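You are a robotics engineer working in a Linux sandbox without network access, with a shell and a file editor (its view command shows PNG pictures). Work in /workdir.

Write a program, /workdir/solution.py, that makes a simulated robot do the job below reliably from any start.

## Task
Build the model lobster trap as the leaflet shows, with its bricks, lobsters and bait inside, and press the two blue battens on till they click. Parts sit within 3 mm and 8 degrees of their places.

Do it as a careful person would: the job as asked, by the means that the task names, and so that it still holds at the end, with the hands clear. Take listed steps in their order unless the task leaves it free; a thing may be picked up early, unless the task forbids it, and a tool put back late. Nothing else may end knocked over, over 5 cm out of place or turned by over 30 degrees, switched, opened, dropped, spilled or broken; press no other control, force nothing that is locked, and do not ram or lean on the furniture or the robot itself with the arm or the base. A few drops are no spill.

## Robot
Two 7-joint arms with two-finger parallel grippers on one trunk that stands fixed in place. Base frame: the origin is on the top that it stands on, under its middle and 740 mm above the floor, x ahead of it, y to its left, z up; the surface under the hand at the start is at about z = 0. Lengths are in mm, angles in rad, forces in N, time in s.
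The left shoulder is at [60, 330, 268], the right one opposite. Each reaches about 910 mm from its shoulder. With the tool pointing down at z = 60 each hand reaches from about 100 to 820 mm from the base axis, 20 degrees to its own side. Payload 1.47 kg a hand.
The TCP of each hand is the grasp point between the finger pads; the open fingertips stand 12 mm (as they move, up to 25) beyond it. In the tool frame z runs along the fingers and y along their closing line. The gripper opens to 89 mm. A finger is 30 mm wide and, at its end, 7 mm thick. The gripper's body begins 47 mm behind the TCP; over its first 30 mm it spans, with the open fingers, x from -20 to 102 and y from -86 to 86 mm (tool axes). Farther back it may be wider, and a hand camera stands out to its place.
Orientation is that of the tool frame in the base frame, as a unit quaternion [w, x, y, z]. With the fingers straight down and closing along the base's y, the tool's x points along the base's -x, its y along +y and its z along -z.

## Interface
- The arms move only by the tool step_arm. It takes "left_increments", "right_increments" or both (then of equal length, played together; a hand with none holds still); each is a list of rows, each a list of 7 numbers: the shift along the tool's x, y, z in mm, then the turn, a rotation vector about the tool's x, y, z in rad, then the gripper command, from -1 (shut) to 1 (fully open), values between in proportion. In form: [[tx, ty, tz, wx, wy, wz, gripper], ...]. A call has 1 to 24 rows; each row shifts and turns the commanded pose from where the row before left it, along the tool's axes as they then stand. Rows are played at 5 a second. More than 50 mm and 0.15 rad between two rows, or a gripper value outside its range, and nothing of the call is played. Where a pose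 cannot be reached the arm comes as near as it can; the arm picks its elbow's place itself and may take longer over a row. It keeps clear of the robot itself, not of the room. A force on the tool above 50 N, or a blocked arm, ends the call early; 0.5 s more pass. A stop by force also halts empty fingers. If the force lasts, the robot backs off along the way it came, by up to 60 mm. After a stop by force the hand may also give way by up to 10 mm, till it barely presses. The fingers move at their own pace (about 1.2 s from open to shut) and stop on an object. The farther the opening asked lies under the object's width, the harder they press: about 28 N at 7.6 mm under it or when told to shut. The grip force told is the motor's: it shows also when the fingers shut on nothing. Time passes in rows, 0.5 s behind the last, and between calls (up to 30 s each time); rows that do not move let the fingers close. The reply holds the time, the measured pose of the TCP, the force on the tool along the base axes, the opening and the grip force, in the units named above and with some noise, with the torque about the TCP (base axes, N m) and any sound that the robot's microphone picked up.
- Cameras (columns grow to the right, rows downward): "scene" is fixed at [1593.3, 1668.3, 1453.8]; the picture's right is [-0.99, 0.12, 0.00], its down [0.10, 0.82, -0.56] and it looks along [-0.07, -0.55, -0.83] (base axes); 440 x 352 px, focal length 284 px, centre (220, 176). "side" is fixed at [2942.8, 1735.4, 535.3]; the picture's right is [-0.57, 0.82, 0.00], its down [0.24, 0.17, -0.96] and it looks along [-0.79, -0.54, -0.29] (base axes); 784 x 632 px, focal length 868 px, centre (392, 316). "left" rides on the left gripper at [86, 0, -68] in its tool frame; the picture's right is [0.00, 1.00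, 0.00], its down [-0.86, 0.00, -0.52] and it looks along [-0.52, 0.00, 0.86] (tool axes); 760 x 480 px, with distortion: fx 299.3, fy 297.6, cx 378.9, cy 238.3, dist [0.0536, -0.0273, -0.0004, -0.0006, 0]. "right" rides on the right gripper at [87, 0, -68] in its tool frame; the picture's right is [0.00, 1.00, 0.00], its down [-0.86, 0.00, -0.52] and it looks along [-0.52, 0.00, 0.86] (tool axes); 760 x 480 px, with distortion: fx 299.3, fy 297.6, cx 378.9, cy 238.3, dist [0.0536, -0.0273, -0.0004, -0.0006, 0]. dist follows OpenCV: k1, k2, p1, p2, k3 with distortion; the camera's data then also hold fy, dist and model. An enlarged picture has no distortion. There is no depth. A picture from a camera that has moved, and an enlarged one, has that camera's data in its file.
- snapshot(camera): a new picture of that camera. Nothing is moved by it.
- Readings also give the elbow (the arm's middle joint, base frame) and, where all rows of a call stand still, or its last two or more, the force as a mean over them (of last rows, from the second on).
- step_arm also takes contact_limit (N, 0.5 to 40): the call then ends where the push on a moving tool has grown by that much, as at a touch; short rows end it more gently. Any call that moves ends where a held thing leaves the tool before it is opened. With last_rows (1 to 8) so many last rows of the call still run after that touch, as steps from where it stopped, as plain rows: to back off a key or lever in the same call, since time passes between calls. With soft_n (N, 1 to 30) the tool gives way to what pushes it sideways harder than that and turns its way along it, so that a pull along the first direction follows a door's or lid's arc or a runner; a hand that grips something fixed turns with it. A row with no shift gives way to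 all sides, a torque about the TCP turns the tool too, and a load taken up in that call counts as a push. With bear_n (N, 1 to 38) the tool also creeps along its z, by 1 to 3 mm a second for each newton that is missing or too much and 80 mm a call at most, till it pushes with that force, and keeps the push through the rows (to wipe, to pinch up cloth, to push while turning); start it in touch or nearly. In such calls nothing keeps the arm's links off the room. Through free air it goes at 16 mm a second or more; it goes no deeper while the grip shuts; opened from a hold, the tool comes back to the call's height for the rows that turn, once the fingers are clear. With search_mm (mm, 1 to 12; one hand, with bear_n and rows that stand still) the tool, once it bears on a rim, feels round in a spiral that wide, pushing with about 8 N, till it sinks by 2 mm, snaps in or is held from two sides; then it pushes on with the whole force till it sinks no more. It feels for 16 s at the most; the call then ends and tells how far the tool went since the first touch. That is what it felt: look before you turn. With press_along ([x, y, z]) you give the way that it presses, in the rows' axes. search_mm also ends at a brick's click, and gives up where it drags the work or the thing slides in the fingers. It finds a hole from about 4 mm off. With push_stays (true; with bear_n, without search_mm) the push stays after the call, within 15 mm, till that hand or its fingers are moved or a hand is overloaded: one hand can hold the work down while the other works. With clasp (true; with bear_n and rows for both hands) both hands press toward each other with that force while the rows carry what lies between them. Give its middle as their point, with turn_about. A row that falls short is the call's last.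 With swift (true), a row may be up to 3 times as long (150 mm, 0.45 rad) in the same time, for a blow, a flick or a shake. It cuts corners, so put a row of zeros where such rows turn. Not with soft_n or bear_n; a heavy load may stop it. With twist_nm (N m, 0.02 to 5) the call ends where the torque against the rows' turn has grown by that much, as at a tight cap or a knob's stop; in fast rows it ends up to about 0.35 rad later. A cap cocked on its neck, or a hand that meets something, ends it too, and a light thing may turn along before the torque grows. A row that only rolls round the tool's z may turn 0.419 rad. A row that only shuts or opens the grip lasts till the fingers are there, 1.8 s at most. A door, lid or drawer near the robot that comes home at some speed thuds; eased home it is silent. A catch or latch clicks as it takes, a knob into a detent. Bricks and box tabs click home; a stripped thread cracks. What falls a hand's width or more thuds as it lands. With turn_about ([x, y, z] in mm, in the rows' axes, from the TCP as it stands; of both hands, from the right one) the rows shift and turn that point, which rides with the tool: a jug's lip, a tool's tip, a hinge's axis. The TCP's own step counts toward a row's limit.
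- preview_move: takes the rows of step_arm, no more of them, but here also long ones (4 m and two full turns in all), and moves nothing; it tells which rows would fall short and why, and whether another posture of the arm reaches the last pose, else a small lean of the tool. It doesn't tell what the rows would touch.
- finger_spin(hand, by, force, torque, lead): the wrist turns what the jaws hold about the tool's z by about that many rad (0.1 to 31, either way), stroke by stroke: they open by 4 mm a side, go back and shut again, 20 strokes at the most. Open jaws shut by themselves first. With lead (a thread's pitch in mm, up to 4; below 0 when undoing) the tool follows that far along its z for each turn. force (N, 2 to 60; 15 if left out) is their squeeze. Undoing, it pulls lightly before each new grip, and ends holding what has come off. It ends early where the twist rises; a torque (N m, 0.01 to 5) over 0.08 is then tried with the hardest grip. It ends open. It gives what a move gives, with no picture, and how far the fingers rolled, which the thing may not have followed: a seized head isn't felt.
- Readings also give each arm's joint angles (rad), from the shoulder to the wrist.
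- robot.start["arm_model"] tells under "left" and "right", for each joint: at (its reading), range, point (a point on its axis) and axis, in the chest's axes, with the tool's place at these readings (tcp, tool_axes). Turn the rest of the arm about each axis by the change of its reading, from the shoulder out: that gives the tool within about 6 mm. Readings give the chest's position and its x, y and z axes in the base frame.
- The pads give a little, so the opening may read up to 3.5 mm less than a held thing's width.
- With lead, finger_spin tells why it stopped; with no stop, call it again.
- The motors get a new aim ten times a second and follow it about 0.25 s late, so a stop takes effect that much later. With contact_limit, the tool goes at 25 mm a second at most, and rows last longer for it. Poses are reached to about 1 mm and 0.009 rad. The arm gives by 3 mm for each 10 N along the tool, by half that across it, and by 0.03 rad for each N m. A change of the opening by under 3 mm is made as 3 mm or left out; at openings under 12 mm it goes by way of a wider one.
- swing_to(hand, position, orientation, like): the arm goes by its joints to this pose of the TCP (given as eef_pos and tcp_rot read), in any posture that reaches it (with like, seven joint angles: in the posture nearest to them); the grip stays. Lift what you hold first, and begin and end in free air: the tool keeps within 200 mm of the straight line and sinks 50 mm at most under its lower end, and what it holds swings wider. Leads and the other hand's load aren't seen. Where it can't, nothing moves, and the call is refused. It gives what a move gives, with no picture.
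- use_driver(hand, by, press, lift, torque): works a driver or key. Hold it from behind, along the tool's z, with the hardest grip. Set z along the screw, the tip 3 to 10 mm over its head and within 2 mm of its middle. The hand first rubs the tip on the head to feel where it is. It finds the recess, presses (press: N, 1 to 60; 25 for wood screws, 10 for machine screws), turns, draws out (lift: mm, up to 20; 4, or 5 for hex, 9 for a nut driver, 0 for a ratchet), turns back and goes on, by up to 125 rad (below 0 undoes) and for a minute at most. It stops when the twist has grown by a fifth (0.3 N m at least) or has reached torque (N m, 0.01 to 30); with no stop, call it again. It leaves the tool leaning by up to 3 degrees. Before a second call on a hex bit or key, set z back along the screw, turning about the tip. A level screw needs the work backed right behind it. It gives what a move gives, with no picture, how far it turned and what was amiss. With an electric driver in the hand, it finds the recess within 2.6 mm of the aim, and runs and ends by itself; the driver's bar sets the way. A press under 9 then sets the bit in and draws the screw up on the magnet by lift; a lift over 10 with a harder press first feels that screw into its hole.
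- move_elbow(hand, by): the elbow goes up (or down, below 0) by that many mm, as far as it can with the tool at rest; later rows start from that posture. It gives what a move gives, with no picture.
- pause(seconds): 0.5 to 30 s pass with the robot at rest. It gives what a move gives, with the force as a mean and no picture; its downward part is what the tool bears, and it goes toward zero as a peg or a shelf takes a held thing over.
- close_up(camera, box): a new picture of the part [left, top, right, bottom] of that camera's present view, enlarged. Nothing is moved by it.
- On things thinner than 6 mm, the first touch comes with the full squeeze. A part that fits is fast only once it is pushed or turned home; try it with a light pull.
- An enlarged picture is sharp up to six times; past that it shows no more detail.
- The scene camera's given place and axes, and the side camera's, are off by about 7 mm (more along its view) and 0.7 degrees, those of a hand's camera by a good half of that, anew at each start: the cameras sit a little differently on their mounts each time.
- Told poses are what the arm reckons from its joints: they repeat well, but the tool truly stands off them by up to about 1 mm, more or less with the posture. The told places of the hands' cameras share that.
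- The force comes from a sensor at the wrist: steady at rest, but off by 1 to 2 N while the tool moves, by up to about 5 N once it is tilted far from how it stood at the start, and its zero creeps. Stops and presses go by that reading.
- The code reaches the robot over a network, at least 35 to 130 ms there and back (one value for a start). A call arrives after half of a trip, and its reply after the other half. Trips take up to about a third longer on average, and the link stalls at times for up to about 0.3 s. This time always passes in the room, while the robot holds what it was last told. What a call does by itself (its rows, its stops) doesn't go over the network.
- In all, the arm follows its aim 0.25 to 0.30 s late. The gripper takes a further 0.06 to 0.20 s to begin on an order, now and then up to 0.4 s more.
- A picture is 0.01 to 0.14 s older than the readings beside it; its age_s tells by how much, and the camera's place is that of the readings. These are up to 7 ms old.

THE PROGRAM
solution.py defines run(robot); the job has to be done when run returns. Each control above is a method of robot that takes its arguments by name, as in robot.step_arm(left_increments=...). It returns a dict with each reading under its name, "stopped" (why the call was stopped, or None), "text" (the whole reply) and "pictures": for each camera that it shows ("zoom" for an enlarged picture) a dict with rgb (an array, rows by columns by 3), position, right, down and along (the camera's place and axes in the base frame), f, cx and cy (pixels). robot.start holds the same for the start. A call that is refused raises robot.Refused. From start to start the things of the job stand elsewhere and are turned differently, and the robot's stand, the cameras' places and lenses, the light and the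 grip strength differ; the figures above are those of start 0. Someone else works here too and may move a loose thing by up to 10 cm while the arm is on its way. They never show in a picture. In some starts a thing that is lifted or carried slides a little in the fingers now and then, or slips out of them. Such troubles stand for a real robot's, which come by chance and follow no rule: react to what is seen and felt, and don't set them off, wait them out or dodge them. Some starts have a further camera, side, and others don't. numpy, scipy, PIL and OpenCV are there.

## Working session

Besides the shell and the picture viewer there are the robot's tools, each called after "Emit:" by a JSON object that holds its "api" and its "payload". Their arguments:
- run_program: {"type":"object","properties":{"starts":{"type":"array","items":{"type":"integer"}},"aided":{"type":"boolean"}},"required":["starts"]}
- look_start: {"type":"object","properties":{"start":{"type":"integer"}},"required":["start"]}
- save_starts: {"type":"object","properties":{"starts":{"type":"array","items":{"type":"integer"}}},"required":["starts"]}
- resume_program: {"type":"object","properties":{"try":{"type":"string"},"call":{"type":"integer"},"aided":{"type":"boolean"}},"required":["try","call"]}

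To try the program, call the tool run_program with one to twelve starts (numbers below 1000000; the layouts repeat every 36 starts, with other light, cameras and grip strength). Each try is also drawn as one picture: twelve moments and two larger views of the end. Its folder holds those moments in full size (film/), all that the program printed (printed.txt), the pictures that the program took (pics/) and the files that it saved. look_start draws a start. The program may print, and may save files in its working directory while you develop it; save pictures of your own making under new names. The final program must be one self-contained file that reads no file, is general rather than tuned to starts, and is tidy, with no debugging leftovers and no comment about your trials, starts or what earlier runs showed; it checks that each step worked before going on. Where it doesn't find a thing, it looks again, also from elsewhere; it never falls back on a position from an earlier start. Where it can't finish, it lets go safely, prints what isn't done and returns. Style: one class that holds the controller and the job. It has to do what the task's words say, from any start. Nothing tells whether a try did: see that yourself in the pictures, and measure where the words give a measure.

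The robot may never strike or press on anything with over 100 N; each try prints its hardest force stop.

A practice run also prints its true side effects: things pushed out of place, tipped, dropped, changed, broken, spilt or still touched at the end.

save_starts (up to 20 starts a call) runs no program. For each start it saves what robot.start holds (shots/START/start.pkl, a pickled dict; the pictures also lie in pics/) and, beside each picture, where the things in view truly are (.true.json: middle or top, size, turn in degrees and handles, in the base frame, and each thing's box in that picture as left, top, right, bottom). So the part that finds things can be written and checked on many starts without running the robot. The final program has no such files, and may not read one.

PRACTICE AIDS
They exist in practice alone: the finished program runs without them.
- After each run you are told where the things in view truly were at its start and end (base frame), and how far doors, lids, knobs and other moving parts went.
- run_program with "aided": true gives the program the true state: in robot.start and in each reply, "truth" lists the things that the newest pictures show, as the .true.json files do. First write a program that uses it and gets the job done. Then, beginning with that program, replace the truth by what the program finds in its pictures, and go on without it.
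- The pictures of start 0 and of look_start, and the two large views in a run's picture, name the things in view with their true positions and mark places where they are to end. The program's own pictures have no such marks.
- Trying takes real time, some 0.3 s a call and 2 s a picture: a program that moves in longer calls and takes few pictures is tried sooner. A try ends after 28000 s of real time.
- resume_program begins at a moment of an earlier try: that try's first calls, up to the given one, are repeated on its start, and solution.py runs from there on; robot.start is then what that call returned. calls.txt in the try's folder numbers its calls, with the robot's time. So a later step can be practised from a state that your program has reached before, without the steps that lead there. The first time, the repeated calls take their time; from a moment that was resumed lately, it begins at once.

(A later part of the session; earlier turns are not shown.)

```bash
cd /workdir && cat src/f_job.py
```

```text
# ---------------------------------------------------------------- the controller and the job

HANDS = {"left": 1, "right": -1}
DOWN = np.diag([-1.0, 1.0, -1.0])
REACH = np.array([(60, -760), (920, -760), (920, 760), (60, 760)], np.float32)
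CRUISE = 135
SEEN, SURE = 0.7, 0.85
TRUNK = shape([lathe(0, 0, [(60, 0), (60, 900)], 8)] + [lathe(60, 330 * s, [(65, 0), (65, 300)], 8) for s in SIDES])
STOCK = {"leaflet": 1, "tray": 2, **{name: len(sort.seats) for name, sort in KINDS.items() if sort.seats}}


class Setback(Exception):
    """Something did not go as planned."""


def other(hand):
    return "left" if hand == "right" else "right"


def middle_of(thing):
    return apply(thing.pose, thing.sort.shape.middle)


def corners_of(thing, margin=0):
    """The corners of a thing's bounding box, widened by a margin."""
    corners = thing.sort.shape.corners
    return apply(thing.pose, box(*zip(corners.min(0) - margin, corners.max(0) + margin), spacing=1e3).corners)


def levelled(where):
    """The nearest pose that stands level on the table."""
    return pose(where[:3, 3] * (1, 1, 0), yaw=np.arctan2(where[1, 0], where[0, 0]))


class TrapBuilder:
    """Builds the model lobster trap: one hand carries each part while the camera of the other one watches."""

    def __init__(self, robot):
        start = robot.start
        chest = pose(start["chest position"], upright(np.transpose(start["chest axes"])))
        self.robot = robot
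        self.readings = dict(start)
        self.arm = {hand: arm_of(start["arm_model"][hand], chest) for hand in HANDS}
        self.lens = {hand: start["pictures"][hand] for hand in HANDS}
        self.mount = {hand: np.zeros(6) for hand in HANDS}
        self.cast = {hand: np.zeros(2) for hand in HANDS}
        self.aim = {hand: self.tool(hand) for hand in HANDS}
        self.opening = dict.fromkeys(HANDS, OPEN)
        self.things = []
        self.floor = None
        self.assembly = KINDS["floor"].shape
        self.table = REACH
        self.bare_table = None
        self.load = None

    # ------------------------------------------------------------ readings and what is known

    def call(self, control, **arguments):
        try:
            reply = getattr(self.robot, control)(**arguments)
        except self.robot.Refused as refusal:
            raise Setback(f"{control} was refused: {refusal}") from refusal
        self.readings.update(reply)
        return reply

    def tool(self, hand):
        w, x, y, z = self.readings[hand + "_tcp_rot"]
        return pose(self.readings[hand + "_eef_pos"], Rotation.from_quat([x, y, z, w]).as_matrix())

    def joints(self, hand):
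        return np.array(self.readings[hand + "_joint angles"], float)

    def gap(self, hand):
        return int(np.clip(round(self.readings[hand + "_finger_gap"]), 0, OPEN))

    def carries(self, hand):
        return self.load is not None and self.load.hand == hand

    def bodies(self, *skipped):
        """Shapes and poses of the things that stand somewhere, but for the skipped ones."""
        skipped += (self.load.thing,) if self.load else ()
        return [(thing.sort.shape, thing.pose) for thing in self.things if all(thing is not s for s in skipped)]

    def screens(self, point, *skipped):
        """The bodies that may hide something near a point."""
        return [(form, where, 0) for form, where in self.bodies(*skipped)
                if np.linalg.norm(apply(where, form.middle) - point) < form.radius + 220]

    def loose(self, name=None):
        return [thing for thing in self.things
                if thing.seat is None and thing is not self.floor and name in (None, thing.sort.name)]

    def built(self):
        """The wooden parts of the trap as far as it stands."""
        return [self.floor] + [thing for thing in self.things if thing.seat is not None and thing.sort.shape.colours == WOOD]

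    def note(self, sort, where):
        self.things.append(Record(sort=sort, pose=where, seat=None))
        return self.things[-1]

    def forget(self, things):
        self.things = [thing for thing in self.things if all(thing is not lost for lost in things)]

    def move_floor(self, where):
        self.floor.pose = levelled(where)
        for thing in self.things:
            if thing.seat is not None:
                thing.pose = self.floor.pose @ thing.seat

    # ------------------------------------------------------------ moving the arms

    def send(self, hand, rows, **options):
        """Plays twists as rows and tells whether all of them ran."""
        grip = 2 * self.opening[hand] / OPEN - 1
        rows, stopped = [[*map(float, row), grip] for row in rows], None
        for first in range(0, len(rows), 24):
            stopped = stopped or self.call("step_arm", **{hand + "_increments": rows[first:first + 24]}, **options)["stopped"]
        if stopped:
            self.aim[hand] = self.tool(hand)
        if self.carries(hand) and self.readings[hand + "_finger_gap"] < self.load.gap / 2:
            thing, self.load = self.load.thing, None
            self.forget([thing])
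            raise Setback(f"the {thing.sort.name} slipped out of the fingers")
        return not stopped

    def play(self, hand, path, **options):
        start, self.aim[hand] = self.aim[hand], path[-1]
        return self.send(hand, [twist_between(a, b) for a, b in zip([start] + path, path)], **options)

    def feel_to(self, hand, target, step=5.0, force=8):
        """Moves slowly from where the tool truly is to a pose, and tells whether nothing was touched on the way."""
        self.aim[hand] = self.tool(hand)
        return self.play(hand, glide(self.aim[hand], target, step), contact_limit=force)

    def set_fingers(self, hand, opening):
        self.opening[hand] = opening
        self.send(hand, np.zeros((1, 6)))

    def outline(self, hand):
        """Points on the hand and on what it carries, in the tool's axes."""
        points = [thinned(part, 250) for part in hand_points(self.gap(hand), self.gap(hand))]
        if self.carries(hand):
            form = self.load.thing.sort.shape
            points.append(apply(self.load.pose, np.vstack([form.corners, thinned(form.edges[:, :3], 150)])))
        return np.vstack(points)

    def lifted(self, hand, tool, level=CRUISE):
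        """A tool pose, raised till all of the hand and its load is above a level."""
        return shifted(tool, Z * max(0, level - apply(tool, self.outline(hand))[:, 2].min()))

    def balls(self, hand, joints):
        """Balls that cover an arm with its hand and load, for rows of joint angles."""
        own = HAND_BALLS
        if self.carries(hand):
            corners = corners_of(Record(sort=self.load.thing.sort, pose=self.load.pose))
            own = np.vstack([own, np.c_[corners, np.full(len(corners), 20)]])
        moved = [np.c_[apply(tool, own[:, :3]), own[:, 3]] for tool in arm_state(self.arm[hand], joints)[0]]
        return np.concatenate([link_balls(self.arm[hand], joints), moved], 1)

    def surroundings(self):
        """Height maps that keep the hands, and the arms' links, off everything that stands round them."""
        bodies = self.bodies()
        return relief(bodies + [(TRUNK, pose())], (400, 0), 900, 10, 18), relief(bodies, (400, 0), 900, 15, 62)

    def margins(self, hand, tools, joints, grounds, others):
        """For poses of an arm: how far (mm) it stays off the things, and off the balls of the other arm."""
        points, balls = self.outline(hand), self.balls(hand, joints)
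        links = balls[:, 2:15, :3] - Z * balls[:, 2:15, 3:]
        above = headroom(grounds[0], np.array([apply(tool, points) for tool in tools]))
        return np.minimum(above, headroom(grounds[1], links) + 15), ball_gap(balls, others)

    def route(self, hand, target):
        """A path to a pose above the things that the arm can follow freely, or None."""
        arm, start, grounds = self.arm[hand], self.aim[hand], self.surroundings()
        others = self.balls(other(hand), self.joints(other(hand))[None])[0]
        now = self.margins(hand, [start], self.joints(hand)[None], grounds, others)
        for level in (CRUISE, 210, 310):
            up, over = self.lifted(hand, start, level), self.lifted(hand, target, level)
            for winding in (0, 1, -1):
                rise, across = glide(start, up, 25) + [up], glide(up, over, 42, winding) + [over]
                path = rise + across + glide(over, target, 25) + [target]
                joints = follow(arm, self.joints(hand), path)
                if joints is not None and leeway(arm, joints).min() > min(0.1, leeway(arm, self.joints(hand)) - 0.01):
                    clear, apart = self.margins(hand, path, joints, grounds, others)
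                    if clear[len(rise):].min() > 12 and apart.min() > min(20, now[1][0] - 2):
                        return path
        return None

    def swing(self, hand, target):
        """Goes to a pose by the joints, into the posture with the elbow on top."""
        x, y, z, w = Rotation.from_matrix(target[:3, :3]).as_quat().tolist()
        like = postures(self.arm[hand], target[None])[0][0].tolist()
        reply = self.call("swing_to", hand=hand, position=target[:3, 3].tolist(), orientation=[w, x, y, z], like=like)
        self.aim[hand] = self.tool(hand) if reply["stopped"] else target
        if reply["stopped"]:
            raise Setback(reply["stopped"])

    def rise(self, hand, level=CRUISE):
        """Lifts the hand straight up, slowly at first."""
        top = self.lifted(hand, self.aim[hand], level)
        heights = np.cumsum(np.minimum(3 * 1.3 ** np.arange(30), 25))
        path = [shifted(self.aim[hand], Z * z) for z in heights[heights < top[2, 3] - self.aim[hand][2, 3]]]
        if not self.play(hand, path + [top, top]):
            raise Setback("the hand was stopped while it rose")

    def travel(self, hand, target, first=True):
        """Goes to a pose above the things; the other arm makes way if need be."""
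        path = self.route(hand, target)
        if path is None and first and not self.carries(other(hand)):
            self.park(other(hand), False)
            path = self.route(hand, target)
        if path is None:
            self.rise(hand, 330)
            self.swing(hand, self.lifted(hand, target, 330))
            path = self.route(hand, target)
        if path is None or not self.play(hand, path) or np.linalg.norm((self.tool(hand) - target)[:3, 3]) > 15:
            self.aim[hand] = self.tool(hand)
            raise Setback("there is no free way for the arm")

    def park(self, hand, first=True):
        side = HANDS[hand]
        options = np.array([pose((380, side * 520, 380), DOWN, yaw) for yaw in np.arange(12) * np.pi / 6])
        joints, room = postures(self.arm[hand], options)
        turning = np.abs(joints[:, 6] - self.joints(hand)[6]) + 100 * (room < 0.3)
        self.travel(hand, options[np.argmin(turning)], first)

    # ------------------------------------------------------------ looking

    def look(self, hand, points=None):
        """A view from a hand's camera, enlarged to hold the points."""
        lens = self.lens[hand]
        size = np.array(lens["rgb"].shape[1::-1])
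        low, high = np.zeros(2), size
        if points is not None:
            local = apply(invert(self.tool(hand) @ CAMERA), points)
            pixels = np.clip(local[:, :2] / np.maximum(local[:, 2:], 1) * lens["f"] + (lens["cx"], lens["cy"]), 0, size)
            half = size / 2 * np.clip(((np.ptp(pixels, axis=0) + 30) / size).max(), 0.2, 1)
            centre = np.clip((pixels.min(0) + pixels.max(0)) / 2, half, size - half)
            low, high = centre - half, centre + half
        box_ = [int(round(value)) for value in (*low, *high)]
        picture = self.call("close_up", camera=hand, box=box_)["pictures"]["zoom"]
        blockers = [(hand_shape(self.gap(each)), self.tool(each), 1.5) for each in HANDS]
        view = view_of(picture, blockers + [(CAMERA_SHAPE, self.tool(other(hand)), 3)])
        view.hand, view.pose, view.cast = hand, twisted(view.told, self.mount[hand]), self.cast[hand]
        return view

    def viewpoints(self, hand, point, distances, elevations, others=None):
        """The poses from which a hand's camera can look at a point, with the arm's joint angles and leeway there."""
        tools = np.array([looking(point, distance, heading, np.radians(elevation), 0.1) for distance in distances
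                          for elevation in elevations for heading in np.arange(18) * np.pi / 9])
        joints, room = postures(self.arm[hand], tools)
        clear, apart = self.margins(hand, tools, joints, self.surroundings(), np.zeros((1, 4)) if others is None else others)
        good = (room > 0.25) & (clear > 25) & (apart > 35)
        return tools[good], joints[good], room[good]

    def inspect(self, point, radius, count=3, hands=None):
        """Views of a spot from several sides, taken by the hand that gets round it best."""
        options = {hand: self.viewpoints(hand, point, [max(280, 1.8 * radius)], [62])
                   for hand in hands or HANDS if not self.carries(hand)}
        hand = max(options, key=lambda each: len(options[each][0]) + HANDS[each] * point[1] / 50)
        tools, joints, _ = options[hand]
        order = np.argsort(joints[:, 6] * (1 if self.joints(hand)[6] < 0 else -1))
        self.opening[hand], views = OPEN, []
        for k in sorted({int((n + 0.5) * len(order) / count) for n in range(count)}) if len(order) else ():
            self.travel(hand, tools[order[k]])
            views.append(self.look(hand, point + circle(radius, 12)))
        return views

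    def overview(self):
        """Views of the whole table from high above."""
        views = []
        for hand in HANDS:
            self.opening[hand] = OPEN
            self.rise(hand, 360)
        tours = {hand: [looking(np.array([500, side * 270, 0]), 520, np.radians(-side * heading), np.radians(70), 0.1)
                        for heading in (35, 120, 210, 300)] for hand, side in HANDS.items()}
        for hand in sorted(HANDS, key=lambda each: -HANDS[each] * self.aim[each][1, 3]):
            self.swing(hand, tours[hand][0])
        for hand in HANDS:
            for tool in tours[hand]:
                self.travel(hand, tool)
                views.append(self.look(hand))
            self.cast[hand][:] = colour_cast(views[-len(tours[hand]):])
            self.park(hand)
        return views

    def calibrate(self, views):
        """Learns from views of the floor how the two cameras sit on their mounts."""
        form, where, sights = self.assembly, self.floor.pose, []
        for view in views:
            others = self.screens(where[:3, 3], *self.built())
            fit = fit_pose(form, where, [view], others, doubt(where, 6, 0.5, 0.012, 0.002))
            fit = fit_pose(form, fit.pose, [view], others, doubt(where, 1.5, 2, 0.004, 0.006))
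            if fit.count > 200 and fit.share > 0.4:
< truncated lines 297-313 >
...3:
            return False
        self.floor = self.floor or self.note(KINDS["floor"], fits[0].pose)
        self.move_floor(fits[0].pose)
        return True

    def missing(self, name):
        return STOCK[name] - sum(thing.sort.name == name for thing in self.things)

    def gather(self, scenes, names, fallen=False):
        """Looks in scenes (views, area) for the things of these names that aren't known yet."""
        added = True
        while added:
            others, added = [(form, where, 0) for form, where in self.bodies()], False
            finds = [(sort, fit) for sort in map(KINDS.get, names) for views, area in scenes if self.missing(sort.name) and views
                     for fit in locate(sort, self.missing(sort.name), sort.usual + sort.fallen * fallen, views, area, others)]
            for sort, fit in sorted(finds, key=lambda find: -grade(find[1])):
                least = SURE if added else SEEN
                if self.missing(sort.name) and grade(fit) > least and not overlap(sort.shape, fit.pose, self.bodies()):
                    added = bool(self.note(sort, fit.pose))

    def survey(self):
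        """Finds the trap's floor, the trays, the leaflet and the parts."""
        self.forget(self.loose())
        wide = self.overview()
        self.table = table_outline(wide, REACH)
        if not self.find_floor(wide, self.table):
            raise Setback("the trap's floor isn't to be seen")
        self.calibrate(wide)
        self.gather([(wide, self.table)], ("leaflet", "tray"))
        self.calibrate(wide + [view for hand in HANDS for view in self.inspect(middle_of(self.floor), 160, 2, [hand])])
        self.bare_table = plan_view(wide, REACH, 0, ("table",))[..., 2] > 0.1
        self.take_stock(wide, [(self.inspect(middle_of(tray), 230), self.area_round(middle_of(tray), 340))
                               for tray in self.loose("tray")])

    def take_stock(self, wide, scenes):
        parts = [name for step in STEPS for name in step]
        self.forget(self.loose("tray"))
        self.gather(scenes, parts)
        self.gather(scenes, ("tray",))
        self.gather([(wide, self.table)], parts + ["tray"], True)

    def review(self, point, radius=200):
        """Looks afresh at all that stands round a point."""
        views, area = self.inspect(np.r_[point[:2], 20], radius), self.area_round(point, radius + 60)
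        if np.linalg.norm((middle_of(self.floor) - point)[:2]) < radius:
            self.find_floor(views, self.area_round(point, radius + 150))
        near = [thing for thing in self.loose() if np.linalg.norm((middle_of(thing) - point)[:2]) < radius]
        self.forget([thing for thing in near if not self.refit(thing, views, 2)])
        self.gather([(views, area)], STOCK, True)

    def refit(self, thing, views, shift):
        """Corrects a standing thing's pose from views, and tells whether they show it there."""
        fit = fit_pose(thing.sort.shape, thing.pose, views, self.screens(middle_of(thing), thing),
                       standing_doubt(thing.sort, thing.pose, shift, False))
        if grade(fit) > SEEN:
            thing.pose = fit.pose
        return grade(fit) > SEEN

    # ------------------------------------------------------------ taking a part

    def best_transfer(self, things, goals):
        """The cheapest way to bring one of the things to one of the goals in one grip, or None."""
        plans = []
        for thing in things:
            plan = next(transfers(thing.sort, thing.pose, goals, self.bodies(thing), self.arm), None)
            if plan:
                plan.thing, plan.start = thing, invert(thing.pose) @ plan.start
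                plans.append(plan)
        return min(plans, key=lambda each: each.cost, default=None)

    def pick(self, plan, seat=None):
        """Takes a part by the planned hold; the hand's camera checks its place on the way down."""
        hand, thing = plan.hand, plan.thing
        planned = thing.pose

        def grasp():
            return thing.pose @ plan.start @ plan.hold

        def check(shift):
            if not self.refit(thing, [self.look(hand, corners_of(thing, 25))], shift) or \
                    pose_gap(thing.sort, thing.pose, planned) > 8:
                self.rise(hand)
                self.review(middle_of(thing))
                raise Setback(f"the {thing.sort.name} isn't where it was")

        self.opening[hand] = plan.opening
        self.travel(hand, self.lifted(hand, grasp()))
        if seat is not None:
            self.watch(other(hand), thing.sort, self.floor.pose @ seat, plan.hold)
        check(3)
        above = max(corners_of(thing)[:, 2].max() + 12 - apply(grasp(), Z * tip_depth(plan.opening))[2], 15)
        free = self.feel_to(hand, shifted(grasp(), Z * above))
        if free:
            check(1.5)
            free = self.feel_to(hand, shifted(grasp(), Z * (above - 6))) and self.feel_to(hand, grasp(), 3.5)
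        if free:
            self.set_fingers(hand, 0)
        gap = self.readings[hand + "_finger_gap"]
        if not free or not max(plan.width - 5, 2) < gap < plan.width + 2.5:
            self.set_fingers(hand, plan.opening)
            self.rise(hand)
            self.review(middle_of(thing))
            raise Setback(f"the fingers didn't get hold of the {thing.sort.name}")
        self.load = Record(hand=hand, thing=thing, pose=invert(plan.hold), gap=gap, width=plan.width)
        self.rise(hand)

    # ------------------------------------------------------------ setting a part down

    def watch(self, hand, sort, goal, hold):
        """Puts a hand's camera where it tells most about a part that the other hand holds over its goal."""
        worker, point, tool = other(hand), apply(goal, sort.shape.middle), goal @ hold
        stack = np.array([shifted(tool, Z * z) for z in (0, 60, 130)])
        joints = np.vstack([postures(self.arm[worker], stack)[0], self.joints(worker)])
        others = self.balls(worker, joints).reshape(-1, 4)
        tools, joints, room = self.viewpoints(hand, point, (330, 390, 470), (35, 50), others)
        efforts = np.abs(joints - self.joints(hand)).max(1) / 25 + np.maximum(0, 0.5 - room)
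        local = apply(invert(self.aim[hand] @ CAMERA), point)
        if abs(local[0]) < 0.4 * local[2] and -0.45 * local[2] < local[1] < 0 and \
                ball_gap(self.balls(hand, self.joints(hand)[None]), others)[0] > 30:
            tools, efforts = np.concatenate([tools, self.aim[hand][None]]), np.r_[efforts, -0.15]
        if not len(tools):
            raise Setback("there is no place to watch from")
        part, tool = (shifted(each, Z * (sort.entry + 8)) for each in (goal, tool))
        screens = [(hand_shape(self.gap(worker)), tool, 0), (CAMERA_SHAPE, tool, 0)] + self.screens(point)
        known = np.linalg.inv(held_doubt(sort, invert(hold), 3))
        known = known.T @ known + insight(sort.shape, part, (tool @ CAMERA)[:3, 3], screens)
        levers = np.array([np.c_[np.eye(3), np.cross(np.eye(3), corner).T][:2] for corner in thinned(sort.shape.corners, 12)])
        doubts = [np.trace(levers @ np.linalg.inv(known + insight(sort.shape, part, eye, screens)) @ levers.transpose(0, 2, 1),
                           axis1=1, axis2=2).mean() for eye in (tools @ CAMERA)[:, :3, 3]]
        best = np.argmin(0.5 * np.log(doubts) + efforts)
        if best < len(joints):
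            self.opening[hand] = OPEN
            self.travel(hand, tools[best])

    def fit_trap(self, views, shift, start):
        others = self.screens(start[:3, 3], *self.built())
        if self.load:
            others.append((self.load.thing.sort.shape, self.tool(self.load.hand) @ self.load.pose, 2))
        sigma = doubt(start, shift, min(shift, 1), shift / 200, min(shift, 1) / 300, self.assembly.middle)
        return fit_pose(self.assembly, start, views, others, sigma)

    def fit_load(self, views):
        """Measures how the part sits between the fingers, and tells whether the views show it."""
        load, tool = self.load, self.tool(self.load.hand)
        sort, screens, best = load.thing.sort, self.screens(tool[:3, 3]), None
        for slide in (1, 4, 12):
            if best is None or slide < 10 or grade(best) < SURE:
                fit = fit_pose(sort.shape, tool @ load.pose, views, screens, held_doubt(sort, load.pose, slide))
                best = fit if best is None or grade(fit) > grade(best) + 0.04 else best
        if grade(best) > SEEN:
            load.pose = invert(tool) @ best.pose
        return grade(best) > SEEN

    def link_views(self, views):
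        """Fits the trap in the views of both hands. Gives the move that takes the second view to agree with the first."""
        second = self.fit_trap(views[1:], 4, self.floor.pose)
        first = self.fit_trap(views[:1], 2, second.pose)
        if min(first.share, second.share) < 0.3:
            return None, None
        link = first.pose @ invert(second.pose)
        views[1].pose = link @ views[1].pose
        self.move_floor(first.pose)
        return link, first.pose

    def release(self, hand):
        load, self.load = self.load, None
        load.thing.pose = self.tool(hand) @ load.pose
        self.set_fingers(hand, slack_opening(load.width))
        self.rise(hand)

    def insert(self, seat):
        """Lowers the carried part into its seat, steering by both cameras, and lets it go."""
        load = self.load
        hand, thing, sort = load.hand, load.thing, load.thing.sort
        self.travel(hand, self.lifted(hand, self.floor.pose @ seat @ invert(load.pose)))
        thing.pose = self.tool(hand) @ load.pose
        views = [self.look(each, np.vstack([corners_of(thing, 15), corners_of(self.floor, 15)])) for each in (hand, other(hand))]
        link, trap = self.link_views(views)
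        if link is None:
            raise Setback("the trap isn't where it was")
        if not self.fit_load(views):
            raise Setback(f"the {sort.name} isn't to be seen in the hand")
        for attempt in range(4):
            if not self.feel_to(hand, shifted(trap @ seat @ invert(load.pose), Z * (sort.entry + 8))):
                raise Setback(f"something is in the way of the {sort.name}")
            thing.pose = self.tool(hand) @ load.pose
            points = np.vstack([corners_of(thing, 30), corners_of(Record(sort=sort, pose=trap @ seat), 50)])
            views = [self.look(each, points) for each in (hand, other(hand))]
            views[1].pose = link @ views[1].pose
            fit = self.fit_trap(views, 1.5, trap)
            if fit.share < 0.3 or not self.fit_load(views):
                raise Setback(f"the {sort.name} or the trap has moved")
            trap = fit.pose
            self.move_floor(trap)
            goal = trap @ seat @ invert(load.pose)
            self.feel_to(hand, shifted(goal, Z * (sort.entry + 2.5)), 2.5)
            self.feel_to(hand, shifted(goal, -Z * 1.5), 2.5, 6)
            short = self.tool(hand)[2, 3] - goal[2, 3]
            if attempt and short > sort.entry - 2:
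                self.send(hand, np.zeros((4, 6)), bear_n=8, search_mm=3, press_along=(-goal[2, :3]).tolist())
                self.aim[hand] = self.tool(hand)
                short = self.tool(hand)[2, 3] - goal[2, 3]
            if 1.5 < short < sort.entry - 2:
                self.feel_to(hand, shifted(goal, -Z * 4), 1.5, 12)
                short = self.tool(hand)[2, 3] - goal[2, 3]
            if short < (sort.entry - 2 if sort.name == "batten" else 2):
                self.release(hand)
                return link
            self.play(hand, glide(self.aim[hand], shifted(self.aim[hand], Z * 5), 2.5))
        raise Setback(f"the {sort.name} doesn't go into its seat")

    def press(self, hand, batten):
        """Presses a batten home with the shut fingertips and tells whether it clicked."""
        self.set_fingers(hand, 0)
        top = middle_of(batten) + Z * (5 + tip_depth(0))
        tool = pose(top, self.aim[hand][:3, :3])
        self.feel_to(hand, shifted(tool, Z * 5))
        self.feel_to(hand, shifted(tool, -Z * 10), 2, 6)
        clicked = False
        for _ in range(14):
            self.play(hand, [shifted(self.aim[hand], -Z * 1.5)] * 2)
            clicked = "click" in self.readings["text"]
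            if clicked or np.linalg.norm(self.readings[hand + "_ft_force"]) > 44:
                break
        self.play(hand, glide(self.aim[hand], shifted(self.tool(hand), Z * 15), 5))
        self.rise(hand)
        return clicked

    def confirm(self, hand, thing, seat):
        """Checks with both cameras that a part sits in its seat."""
        sort = thing.sort
        thing.pose = self.floor.pose @ seat
        views = [self.look(each, corners_of(thing, 70)) for each in (hand, other(hand))]
        link, trap = self.link_views(views)
        if link is None:
            raise Setback("the trap isn't where it was")
        start = trap @ seat
        fit = fit_pose(sort.shape, start, views, self.screens(middle_of(thing), thing),
                       doubt(start, 2, 2.5, 2 / sort.shape.radius, 3 / sort.shape.radius, sort.shape.middle))
        thing.pose = fit.pose
        return grade(fit) > SEEN and pose_gap(sort, fit.pose, start) < 3

    # ------------------------------------------------------------ the job

    def fit_in(self, sort, seat):
        """One attempt to bring a part of a sort to a seat."""
        if not self.loose(sort.name):
            self.survey()
        goal = self.floor.pose @ seat
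        plan = self.best_transfer(self.loose(sort.name), [goal])
        if plan is None:
            raise Setback(f"no {sort.name} can be taken")
        hand, thing, seat = plan.hand, plan.thing, invert(self.floor.pose) @ plan.goal
        self.pick(plan, seat)
        self.insert(seat)
        if sort.name == "batten":
            self.press(hand, thing)
        if not self.confirm(hand, thing, seat):
            raise Setback(f"the {sort.name} doesn't sit in its seat")
        thing.seat, thing.pose = seat, self.floor.pose @ seat
        if sort.shape.colours == WOOD:
            self.assembly = joined([(each.sort.shape, invert(self.floor.pose) @ each.pose) for each in self.built()])

    def persist(self, action, *arguments):
        for attempt in range(3):
            try:
                return action(*arguments)
            except Setback:
                if attempt == 2 or self.load:
                    raise

    def build(self):
        try:
            if self.floor is None:
                self.persist(self.survey)
            for name in (name for step in STEPS for name in step):
                for seat in KINDS[name].seats[sum(t.sort.name == name and t.seat is not None for t in self.things):]:
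                    self.persist(self.fit_in, KINDS[name], seat)
            for hand in HANDS:
                self.park(hand)
        except Setback as setback:
            print("Not finished:", setback)


def run(robot):
    TrapBuilder(robot).build()
```

```bash
cd /workdir && sed -n 290,320p src/f_job.py; cat src/c_arm.py src/e_plan.py src/z_dev.py
```

```text
        """Learns from views of the floor how the two cameras sit on their mounts."""
        form, where, sights = self.assembly, self.floor.pose, []
        for view in views:
            others = self.screens(where[:3, 3], *self.built())
            fit = fit_pose(form, where, [view], others, doubt(where, 6, 0.5, 0.012, 0.002))
            fit = fit_pose(form, fit.pose, [view], others, doubt(where, 1.5, 2, 0.004, 0.006))
            if fit.count > 200 and fit.share > 0.4:
                fit.pose = view.told @ invert(view.pose) @ fit.pose
                sights.append((view.hand, view.told, fit))
        if len({hand for hand, _, _ in sights}) < 2:
            raise Setback("the cameras don't both show the trap's floor")
        self.mount, where = mount_errors(sights, where)
        self.move_floor(where)
        for view in views:
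            view.pose = twisted(view.told, self.mount[view.hand])

    def area_round(self, point, radius):
        return cv2.intersectConvexConvex(np.float32((point + circle(radius, 12))[:, :2]), np.float32(self.table))[1].reshape(-1, 2)

    def find_floor(self, views, area):
        """Looks for the trap in an area and tells whether it is there."""
        sort = kind("floor", self.assembly, usual=[pose()])
        fits = locate(sort, 1, sort.usual, views, area, [])
        if not fits or fits[0].share < 0.3:
            return False
        self.floor = self.floor or self.note(KINDS["floor"], fits[0].pose)
        self.move_floor(fits[0].pose)
        return True

    def missing(self, name):
        return STOCK[name] - sum(thing.sort.name == name for thing in self.things)


# ---------------------------------------------------------------- the gripper (tool axes) and the arm

OPEN = 88.8
CAMERA = pose((86.5, 0, -68), turn(Y * -0.544) @ turn(Z * np.pi / 2))


def tip_depth(gap):
    """How far the fingertips stand beyond the TCP."""
    return np.sqrt(55 ** 2 - (gap / 2 - 9) ** 2) - 30


@lru_cache(maxsize=64)
def finger_solids(gap, opened):
    """The two fingers, with the room they sweep between two openings."""
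    inner, outer, low, high = gap / 2, opened / 2, tip_depth(gap), tip_depth(opened)
    solids = []
    for side in (-1, 1):
        outline = [(x, side * y, z) for y in (inner, outer + 7.5)
                   for x, z in ((-16, high - 45), (16, high - 45), (-16, low - 2.5), (16, low - 2.5), (-13.5, low),
                                (13.5, low))]
        solids += [solid(outline), box((-9, 9), (side * (inner + 7), side * (outer + 14.5)), (high - 45, low - 7.5))]
    return solids


@lru_cache(maxsize=64)
def body_solids(gap):
    half, tip = gap / 2, tip_depth(gap)
    knuckle = min(half + 47, 86)
    solids = [solid([(a * x, b * y, z) for a in (-1, 1) for b in (-1, 1) for x, y, z in ((23, 50, -44), (39, 47, -150))]),
              box((-56, -28), (-20, 20), (-120, -78)), lathe(0, 0, [(42, -185), (42, -150)], 10)]
    for side in (-1, 1):
        solids.append(solid([(x, side * y, z) for x in (-7, 7) for y, z in (
            (half + 14, tip - 38), (knuckle, tip - 64), (knuckle, tip - 82), (45, -90), (half + 8, tip - 50))]))
        solids.append(solid([(x, side * y, z) for x in (-15, 15) for y, z in (
            (half + 2, tip - 44), (half + 19, tip - 39), (half + 22, tip - 52), (32, -58), (9, -50))]))
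    return solids


CAMERA_SOLIDS = [solid(apply(CAMERA, box((-14, 14), (-13, 13), (-26, 0)).corners) - X * 7),
                 solid([(x, y, z + dz) for x, z in ((78, -88), (33, -120)) for y in (-6, 6) for dz in (-6, 6)])]
CAMERA_SHAPE = shape(CAMERA_SOLIDS)


@lru_cache(maxsize=64)
def hand_shape(gap):
    return shape(finger_solids(gap, gap) + body_solids(gap))


@lru_cache(maxsize=64)
def hand_points(gap, opened):
    """Points on the fingers, and points on the rest of the hand."""
    return surface(finger_solids(gap, opened), 3.0), surface(body_solids(opened) + CAMERA_SOLIDS, 9.0)


def arm_of(model, chest):
    """An arm's joints in the base frame, at the readings of its model."""
    return Record(at=np.array(model["at"]), range=np.array(model["range"]), points=apply(chest, model["point"]),
                  axes=unit(np.array(model["axis"]) @ chest[:3, :3].T),
                  tool=chest @ pose(model["tcp"], upright(np.transpose(model["tool_axes"]))))


def arm_state(arm, joints):
    """Tool poses, points on the joints and their axes, for rows of joint angles."""
    moved = np.tile(np.eye(4), (len(joints), 1, 1))
    steps = Rotation.from_rotvec(((joints - arm.at)[..., None] * arm.axes).reshape(-1, 3)).as_matrix()
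    steps = steps.reshape(-1, 7, 3, 3)
    points, axes = np.zeros((2, len(joints), 7, 3))
    for k in range(7):
        points[:, k] = moved[:, :3, :3] @ arm.points[k] + moved[:, :3, 3]
        axes[:, k] = moved[:, :3, :3] @ arm.axes[k]
        moved[:, :3, :3] = moved[:, :3, :3] @ steps[:, k]
        moved[:, :3, 3] = points[:, k] - moved[:, :3, :3] @ arm.points[k]
    return moved @ arm.tool, points, axes


def leeway(arm, joints):
    """How far (rad) rows of joint angles are from the stops and from a stretched elbow."""
    return np.min([(joints - arm.range[:, 0]).min(-1), (arm.range[:, 1] - joints).min(-1), joints[..., 3] - 0.5], axis=0)


def postures(arm, targets):
    """Joint angles with the elbow on top for tool poses, and their leeway (below 0 where out of reach)."""
    offset = targets[:, :3, 3] - 150 * targets[:, :3, 2] - arm.points[1]
    joints = np.tile([0, 0.2, 0, 1.7, 0, 1.3, 0], (len(targets), 1))
    joints[:, 0] = np.arctan2(offset[:, 1], offset[:, 0]) * arm.axes[0, 2]
    free = [0, 1, 3, 4, 5]
    for _ in range(16):
        tools, points, axes = arm_state(arm, joints)
        along = tools[:, None, :3, 2]
        miss = np.c_[(targets - tools)[:, :3, 3] / 300, (targets - tools)[:, :3, 2]]
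        slope = np.concatenate([np.cross(axes, tools[:, None, :3, 3] - points) / 300, np.cross(axes, along)], 2)[:, free]
        step = np.linalg.solve(slope @ slope.transpose(0, 2, 1) + 2e-3 * np.eye(5), slope @ miss[..., None])[..., 0]
        joints[:, free] += step / np.maximum(1, np.abs(step).max(1, keepdims=True) / 0.35)
    tools, _, axes = arm_state(arm, joints)
    joints[:, 6] = np.arctan2((np.cross(tools[:, :3, 0], targets[:, :3, 0]) * axes[:, 6]).sum(1),
                              (tools[:, :3, 0] * targets[:, :3, 0]).sum(1))
    return joints, np.where(np.abs(miss).max(1) < 0.005, leeway(arm, joints), -1)


def follow(arm, joints, path):
    """The joint angles along a path when the joints move as little as they can; None if the arm can't follow."""
    result = []
    for target in path:
        for _ in range(3):
            (tool,), (points,), (axes,) = arm_state(arm, joints[None])
            miss = np.r_[(target - tool)[:3, 3] / 300, turn_vector(target[:3, :3] @ tool[:3, :3].T)]
            slope = np.c_[np.cross(axes, tool[:3, 3] - points) / 300, axes]
            joints = joints + slope @ np.linalg.solve(slope.T @ slope + 2e-4 * np.eye(6), miss)
        if np.abs(miss).max() > 0.01:
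            return None
        result.append(joints)
    return np.array(result)


HAND_BALLS = np.array([(0, 0, -165, 55), (0, 0, -105, 62), (0, 45, -62, 45), (0, -45, -62, 45), (87, 0, -80, 26),
                       (55, 0, -105, 20), (0, 28, -10, 38), (0, -28, -10, 38)], float)


def link_balls(arm, joints):
    """Balls (x, y, z, radius) that cover the links from the shoulder to the wrist, for rows of joint angles."""
    _, points, axes = arm_state(arm, joints)
    lengthwise = axes[:, 4] * ((points[:, 3] - points[:, 4]) * axes[:, 4]).sum(1, keepdims=True)
    chain = [points[:, 1], points[:, 2], points[:, 3], points[:, 4] + 0.8 * lengthwise, points[:, 4], points[:, 6]]
    return np.stack([np.c_[a + (b - a) * (n + 1) / count, np.full(len(a), radius)]
                     for a, b, count, radius in zip(chain, chain[1:], (5, 1, 2, 5, 2), (72, 72, 65, 62, 58))
                     for n in range(count)], 1)


def ball_gap(first, second):
    """The least distance between each row of balls and one set of balls."""
    apart = np.linalg.norm(first[..., None, :3] - second[:, :3], axis=-1)
    return (apart - first[..., None, 3] - second[:, 3]).min((-1, -2))


def glide(start, end, step, winding=0):
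    """Poses from start to end in even rows; winding adds whole turns to the roll about the tool's z."""
    axis = np.cross(start[:3, 2], end[:3, 2])
    tilt = unit(axis) * np.arctan2(np.linalg.norm(axis), start[:3, 2] @ end[:3, 2])
    rest = (turn(tilt) @ start[:3, :3]).T @ end[:3, :3]
    roll = np.arctan2(rest[1, 0], rest[0, 0]) + 2 * np.pi * winding
    way = end[:3, 3] - start[:3, 3]
    count = int(np.ceil(max(np.linalg.norm(way) / step, np.hypot(np.linalg.norm(tilt), roll) / 0.14, 1)))
    return [pose(start[:3, 3] + way * t, turn(tilt * t) @ start[:3, :3] @ turn(Z * roll * t))
            for t in np.arange(1, count + 1) / count]


def looking(point, distance, heading, elevation, raised=0.0):
    """The tool pose whose camera sees a point from that way, by the angle raised above the picture's middle."""
    def ray(slope):
        return np.array([np.cos(heading) * np.cos(slope), np.sin(heading) * np.cos(slope), -np.sin(slope)])

    along, right = ray(elevation + raised), np.array([-np.sin(heading), np.cos(heading), 0])
    return pose(point - distance * ray(elevation), np.c_[right, np.cross(along, right), along]) @ invert(CAMERA)


# ---------------------------------------------------------------- choosing how to hold a part

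STEEPEST = np.radians(54)


def slack_opening(width):
    """The least opening that lets a part go."""
    return max(width + 5, 13)


@lru_cache(maxsize=None)
def holds_of(name):
    """The ways to hold a kind of part, in groups of one orientation: tool axes, TCP places and costs (part's frame)."""
    groups = []
    for way in KINDS[name].grips:
        tip, start = tip_depth(way.width), Y if way.axis[2] else Z
        for angle in np.arange(24) * np.pi / 12:
            for sign in SIDES:
                along = turn(way.axis * angle) @ start
                axes = np.c_[np.cross(sign * way.axis, along), sign * way.axis, along]
                x, _, z = ((way.points - way.target) @ axes).T
                slide, depth = (a.ravel() for a in np.meshgrid(way.slides, np.arange(-4, 20.0)))
                under = (np.abs(x - slide[:, None]) < 15) & (z < depth[:, None] - 0.4) & (z > depth[:, None] - 40)
                cover = under.sum(1) / min(len(x), 150)
                good = (cover > 0.3) & (depth < z[np.abs(x) < 20].max() + 4.5)
                cost = 1.2 * (1 - np.minimum(under.sum(1) / under[good].sum(1).max(initial=1), 1)) + np.abs(slide) / 30
                places = way.target + np.c_[slide, 0 * slide, depth - tip] @ axes.T
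                if good.any():
                    groups.append(Record(width=way.width, axes=axes, places=places[good],
                                         costs=(cost + way.width / 100 - 0.004 * depth)[good]))
    return groups


def like_poses(sort, where):
    """The poses in which a part would look the same."""
    poses = [where @ flip for flip in sort.flips]
    if not sort.round:
        return poses
    count = 12 if abs(where[2, 2]) > 0.9 else 2
    return [p @ pose(yaw=np.arctan2(p[2, 1], p[2, 0]) + 2 * np.pi * k / count) for p in poses for k in range(count)]


def lowest(points, cell):
    """Of the points over each cell of the ground, the lowest."""
    points = points[np.argsort(points[:, 2])]
    return points[np.unique(np.floor(points[:, :2] / cell) @ (1, 1000), return_index=True)[1]]


def grounds_at(bodies, point):
    """Height maps round a point for fingers in a tight spot, for fingers with room, and for the rest of the hand."""
    return [relief(bodies, point, half, step, growth) for half, step, growth in ((120, 1, 1.2), (120, 1, 4.5), (300, 3, 7))]


def hand_room(grounds, width, axes, places):
    """For a hand at these places: whether it is free, and whether there is room to open wider."""
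    fingers, rest = (lowest(points @ axes.T, cell) + places[:, None]
                     for points, cell in zip(hand_points(width, slack_opening(width)), (2.0, 6.0)))
    free = (headroom(grounds[0], fingers) > 1.4) & (headroom(grounds[2], rest) > 7)
    return free, headroom(grounds[1], fingers) > 1.4


def reach_costs(arm, tools):
    """The cost of having an arm at these tool poses and a little above them."""
    raised = tools.copy()
    raised[:, 2, 3] = np.maximum(tools[:, 2, 3] + 60, 200)
    room = postures(arm, np.concatenate([tools, raised]))[1].reshape(2, -1).min(0)
    across = np.maximum(0, -tools[:, 1, 3] * np.sign(arm.points[0, 1])) / 300
    return np.where(room > 0.12, 2 * np.maximum(0, 0.5 - room) + across, np.inf)


def hold_costs(sort, groups, wheres, grounds, arms):
    """For each hand and group of holds: each hold's cost at the best of the poses, and which pose that is."""
    tried = []
    for g, group in enumerate(groups):
        for w, where in enumerate(wheres):
            axes = where[:3, :3] @ group.axes
            tilt = np.arccos(np.clip(-axes[2, 2], -1, 1))
            if tilt < STEEPEST:
                places = apply(where, group.places)
                free, roomy = hand_room(grounds, group.width, axes, places)
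                if free.any():
                    costs = np.where(free, np.where(roomy, 0, 0.3) + 1.2 * tilt, np.inf)
                    tried.append((g, w, costs, pose(places[np.argmin(costs + group.costs)], axes)))
    result = {hand: {} for hand in arms}
    for hand, arm in arms.items() if tried else ():
        for (g, w, costs, _), extra in zip(tried, reach_costs(arm, np.array([t[3] for t in tried]))):
            best, which = result[hand].get(g, (np.inf, 0))
            result[hand][g] = np.minimum(best, costs + extra), np.where(costs + extra < best, w, which)
    return result


def clear_of_part(sort, hold, width):
    """Whether the hand touches a part nowhere but between its pads."""
    points = apply(invert(hold), thinned(sort.shape.edges[:, :3], 600))
    opened = slack_opening(width)
    return (depth_in(body_solids(width) + CAMERA_SOLIDS, points).max() < -4
            and depth_in(finger_solids(width, opened), points).max() < 0.5)


def transfers(sort, source, goals, bodies, arms):
    """Ways to take a part from its pose to one of the goals (which lie at one place) in one grip, the best first."""
    starts, ends = like_poses(sort, source), [like for goal in goals for like in like_poses(sort, goal)]
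    groups = [group for group in holds_of(sort.name)
              if all(min(p[2, :3] @ group.axes[:, 2] for p in poses) < -np.cos(STEEPEST) for poses in (starts, ends))]
    grounds = [grounds_at(bodies, apply(poses[0], sort.shape.middle)) for poses in (starts, ends)]
    takes, gives = (hold_costs(sort, groups, poses, ground, arms) for poses, ground in zip((starts, ends), grounds))
    ranked = []
    for hand in arms:
        for g in takes[hand].keys() & gives[hand].keys():
            costs = groups[g].costs + takes[hand][g][0] + gives[hand][g][0]
            ranked += [(costs[k], hand, g, k) for k in np.argsort(costs)[:4] if np.isfinite(costs[k])]
    for cost, hand, g, k in sorted(ranked):
        group, start = groups[g], starts[takes[hand][g][1][k]]
        hold = pose(group.places[k], group.axes)
        if clear_of_part(sort, hold, group.width):
            tool = start @ hold
            roomy = hand_room(grounds[0], group.width, tool[:3, :3], tool[None, :3, 3])[1][0]
            yield Record(cost=cost, hand=hand, hold=hold, width=group.width, start=start, goal=ends[gives[hand][g][1][k]],
                         opening=max(group.width + (10 if roomy else 5), 13))


# ---- dev tail
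import pickle as _pk, time as _t, traceback as _tb, resource as _rs, os as _os
cv2.setNumThreads(1)
np.set_printoptions(precision=2, suppress=True, linewidth=200)
_L = open('log.txt', 'w'); _F = open('fits.pkl', 'wb'); _P = _pk.Pickler(_F); _S = Record(calls=0, pics=0, depth=0, t=0, T0=_t.time(), fits=0)
def _log(*a):
    print('%d %.0f %.0f %.0f' % (_S.calls, _S.t, _t.process_time(), _t.time() - _S.T0), ' ' * _S.depth, *a, file=_L, flush=True)
def _name(form):
    return next((n for n, k in KINDS.items() if k.shape is form), 'trap')
_fit = fit_pose
def fit_pose(form, start, views, others, sigma):
    f = _fit(form, start, views, others, sigma)
    if not getattr(_S, 'quiet', 0):
        _P.dump((form, start, [(v.n, v.pose, v.cast) for v in views], list(others), sigma, f)); _F.flush()
        d = apply(f.pose, form.middle) - apply(start, form.middle)
        _log('#%d' % _S.fits, _name(form), [v.n for v in views], 'sh %.2f ti %.2f n %d' % (f.share, f.tint, f.count), 'd', d, 'deg', np.degrees(turn_vector(f.pose[:3, :3] @ start[:3, :3].T)))
        _S.fits += 1
    return f
_locate = locate
def locate(sort, count, rests, views, area, others):
    _S.quiet = 1; r = _locate(sort, count, rests, views, area, others); _S.quiet = 0
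    _log('locate', sort.name, count, [v.n for v in views], ' '.join('%.2f/%.2f%s' % (f.share, f.tint, apply(f.pose, sort.shape.middle).round()) for f in r[:count + 1]))
    return r
_view_of = view_of
def view_of(picture, blockers):
    v = _view_of(picture, blockers); v.n = _S.pics; _S.pics += 1
    _P.dump(Record(n=v.n, picture={k: x for k, x in picture.items() if k != 'rgb'}, blockers=blockers)); _F.flush()
    return v
def _traced(name):
    inner = getattr(TrapBuilder, name)
    def outer(self, *a, **k):
        _log(name, *[x if isinstance(x, (str, int, float)) else getattr(x, 'name', None) or (x[:3, 3] if getattr(x, 'shape', 0) == (4, 4) else x if getattr(x, 'shape', 0) == (3,) else '') for x in a]); _S.depth += 1
        try:
            return inner(self, *a, **k)
        except Setback as e:
            if not getattr(e, 'told', 0): _log('SETBACK', e); e.told = 1
            raise
        finally:
            _S.depth -= 1
    setattr(TrapBuilder, name, outer)
for _n in 'survey review fit_in pick insert press confirm watch park swing inspect release put_aside set_down recover'.split():
    if hasattr(TrapBuilder, _n): _traced(_n)
class Dev(TrapBuilder):
    def call(self, control, **a):
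        r = super().call(control, **a); _S.calls += 1; _S.t = r.get('time_s', _S.t)
        extra = [l for l in r['text'].split('\n') if not l.startswith(('time_s', 'left_', 'right_', 'chest', 'left joints allow', 'right joints allow'))]
        if control == 'close_up':
            if r.get('truth'): _pk.dump(r['truth'], open('truth%d.pkl' % _S.pics, 'wb'))
        else:
            h = a.get('hand') or ('left' if 'left_increments' in a else 'right')
            _log('>', control[:4], h[0], len(a.get(h + '_increments', ())), a.get('contact_limit', ''), np.array(r[h + '_eef_pos']), 'e', twist_between(self.aim[h], self.tool(h))[:3].round(1), 'F', np.array(r[h + '_ft_force']), 'g', r[h + '_finger_gap'], ' | '.join(extra).replace('the force on the tool changed by as much as was asked; the commanded pose now lies on the row\'s line, as far along as the tool got', 'TOUCH')[:300])
        return r
    def calibrate(self, views):
        _S.quiet = 1; super().calibrate(views); _S.quiet = 0; _log('mount', *[m * (1, 1, 1, 1e3, 1e3, 1e3) for m in self.mount.values()], middle_of(self.floor), *self.cast.values())
    def best_transfer(self, things, goals):
        p = super().best_transfer(things, goals)
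        _log('plan', p and (p.hand, round(p.cost, 2), p.width, p.opening, middle_of(p.thing), 'tip', apply(p.goal @ p.hold, Z * tip_depth(p.width))[2].round(1), (p.thing.pose @ p.start @ p.hold)[:3, 2]))
        return p
    def state(self):
        return dict(things=[(t.sort.name, t.pose, t.seat) for t in self.things], mount=self.mount, aim=self.aim, opening=self.opening, bare=np.packbits(self.bare_table), bshape=self.bare_table.shape, table=self.table, cast=self.cast,
                    lens={h: {k: (v if k != 'rgb' else v.shape) for k, v in l.items()} for h, l in self.lens.items()}, arm=self.arm)
    def fit_in(self, sort, seat):
        _pk.dump(self.state(), open('state%d.pkl' % (_S.calls + CALL0), 'wb')); _log('STATE', _S.calls + CALL0, 'rss', _rs.getrusage(0).ru_maxrss >> 10)
        if sort.name == UNTIL: raise KeyboardInterrupt
        return super().fit_in(sort, seat)
def run(robot):
    if STATE is None: b = Dev(robot)
    else:
        s = _pk.loads(__import__('base64').b64decode(STATE)); b = Dev.__new__(Dev)
        b.robot, b.readings, b.arm, b.mount, b.aim, b.opening, b.load = robot, dict(robot.start), s['arm'], s['mount'], s['aim'], s['opening'], None
        b.lens = {h: dict(l, rgb=np.zeros(l['rgb'], np.uint8)) for h, l in s['lens'].items()}
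        b.bare_table = np.unpackbits(s['bare'])[:np.prod(s['bshape'])].reshape(s['bshape']) > 0
        b.table, b.cast = s['table'], s['cast']
        b.things = [Record(sort=KINDS[n], pose=p, seat=q) for n, p, q in s['things']]; b.floor = next(t for t in b.things if t.sort.name == 'floor')
        b.assembly = joined([(t.sort.shape, invert(b.floor.pose) @ t.pose) for t in b.built()])
    try: b.build()
    except KeyboardInterrupt: pass
    except Exception: _log(_tb.format_exc()); print(_tb.format_exc()[-600:])
    _log('END rss', _rs.getrusage(0).ru_maxrss >> 10)
```

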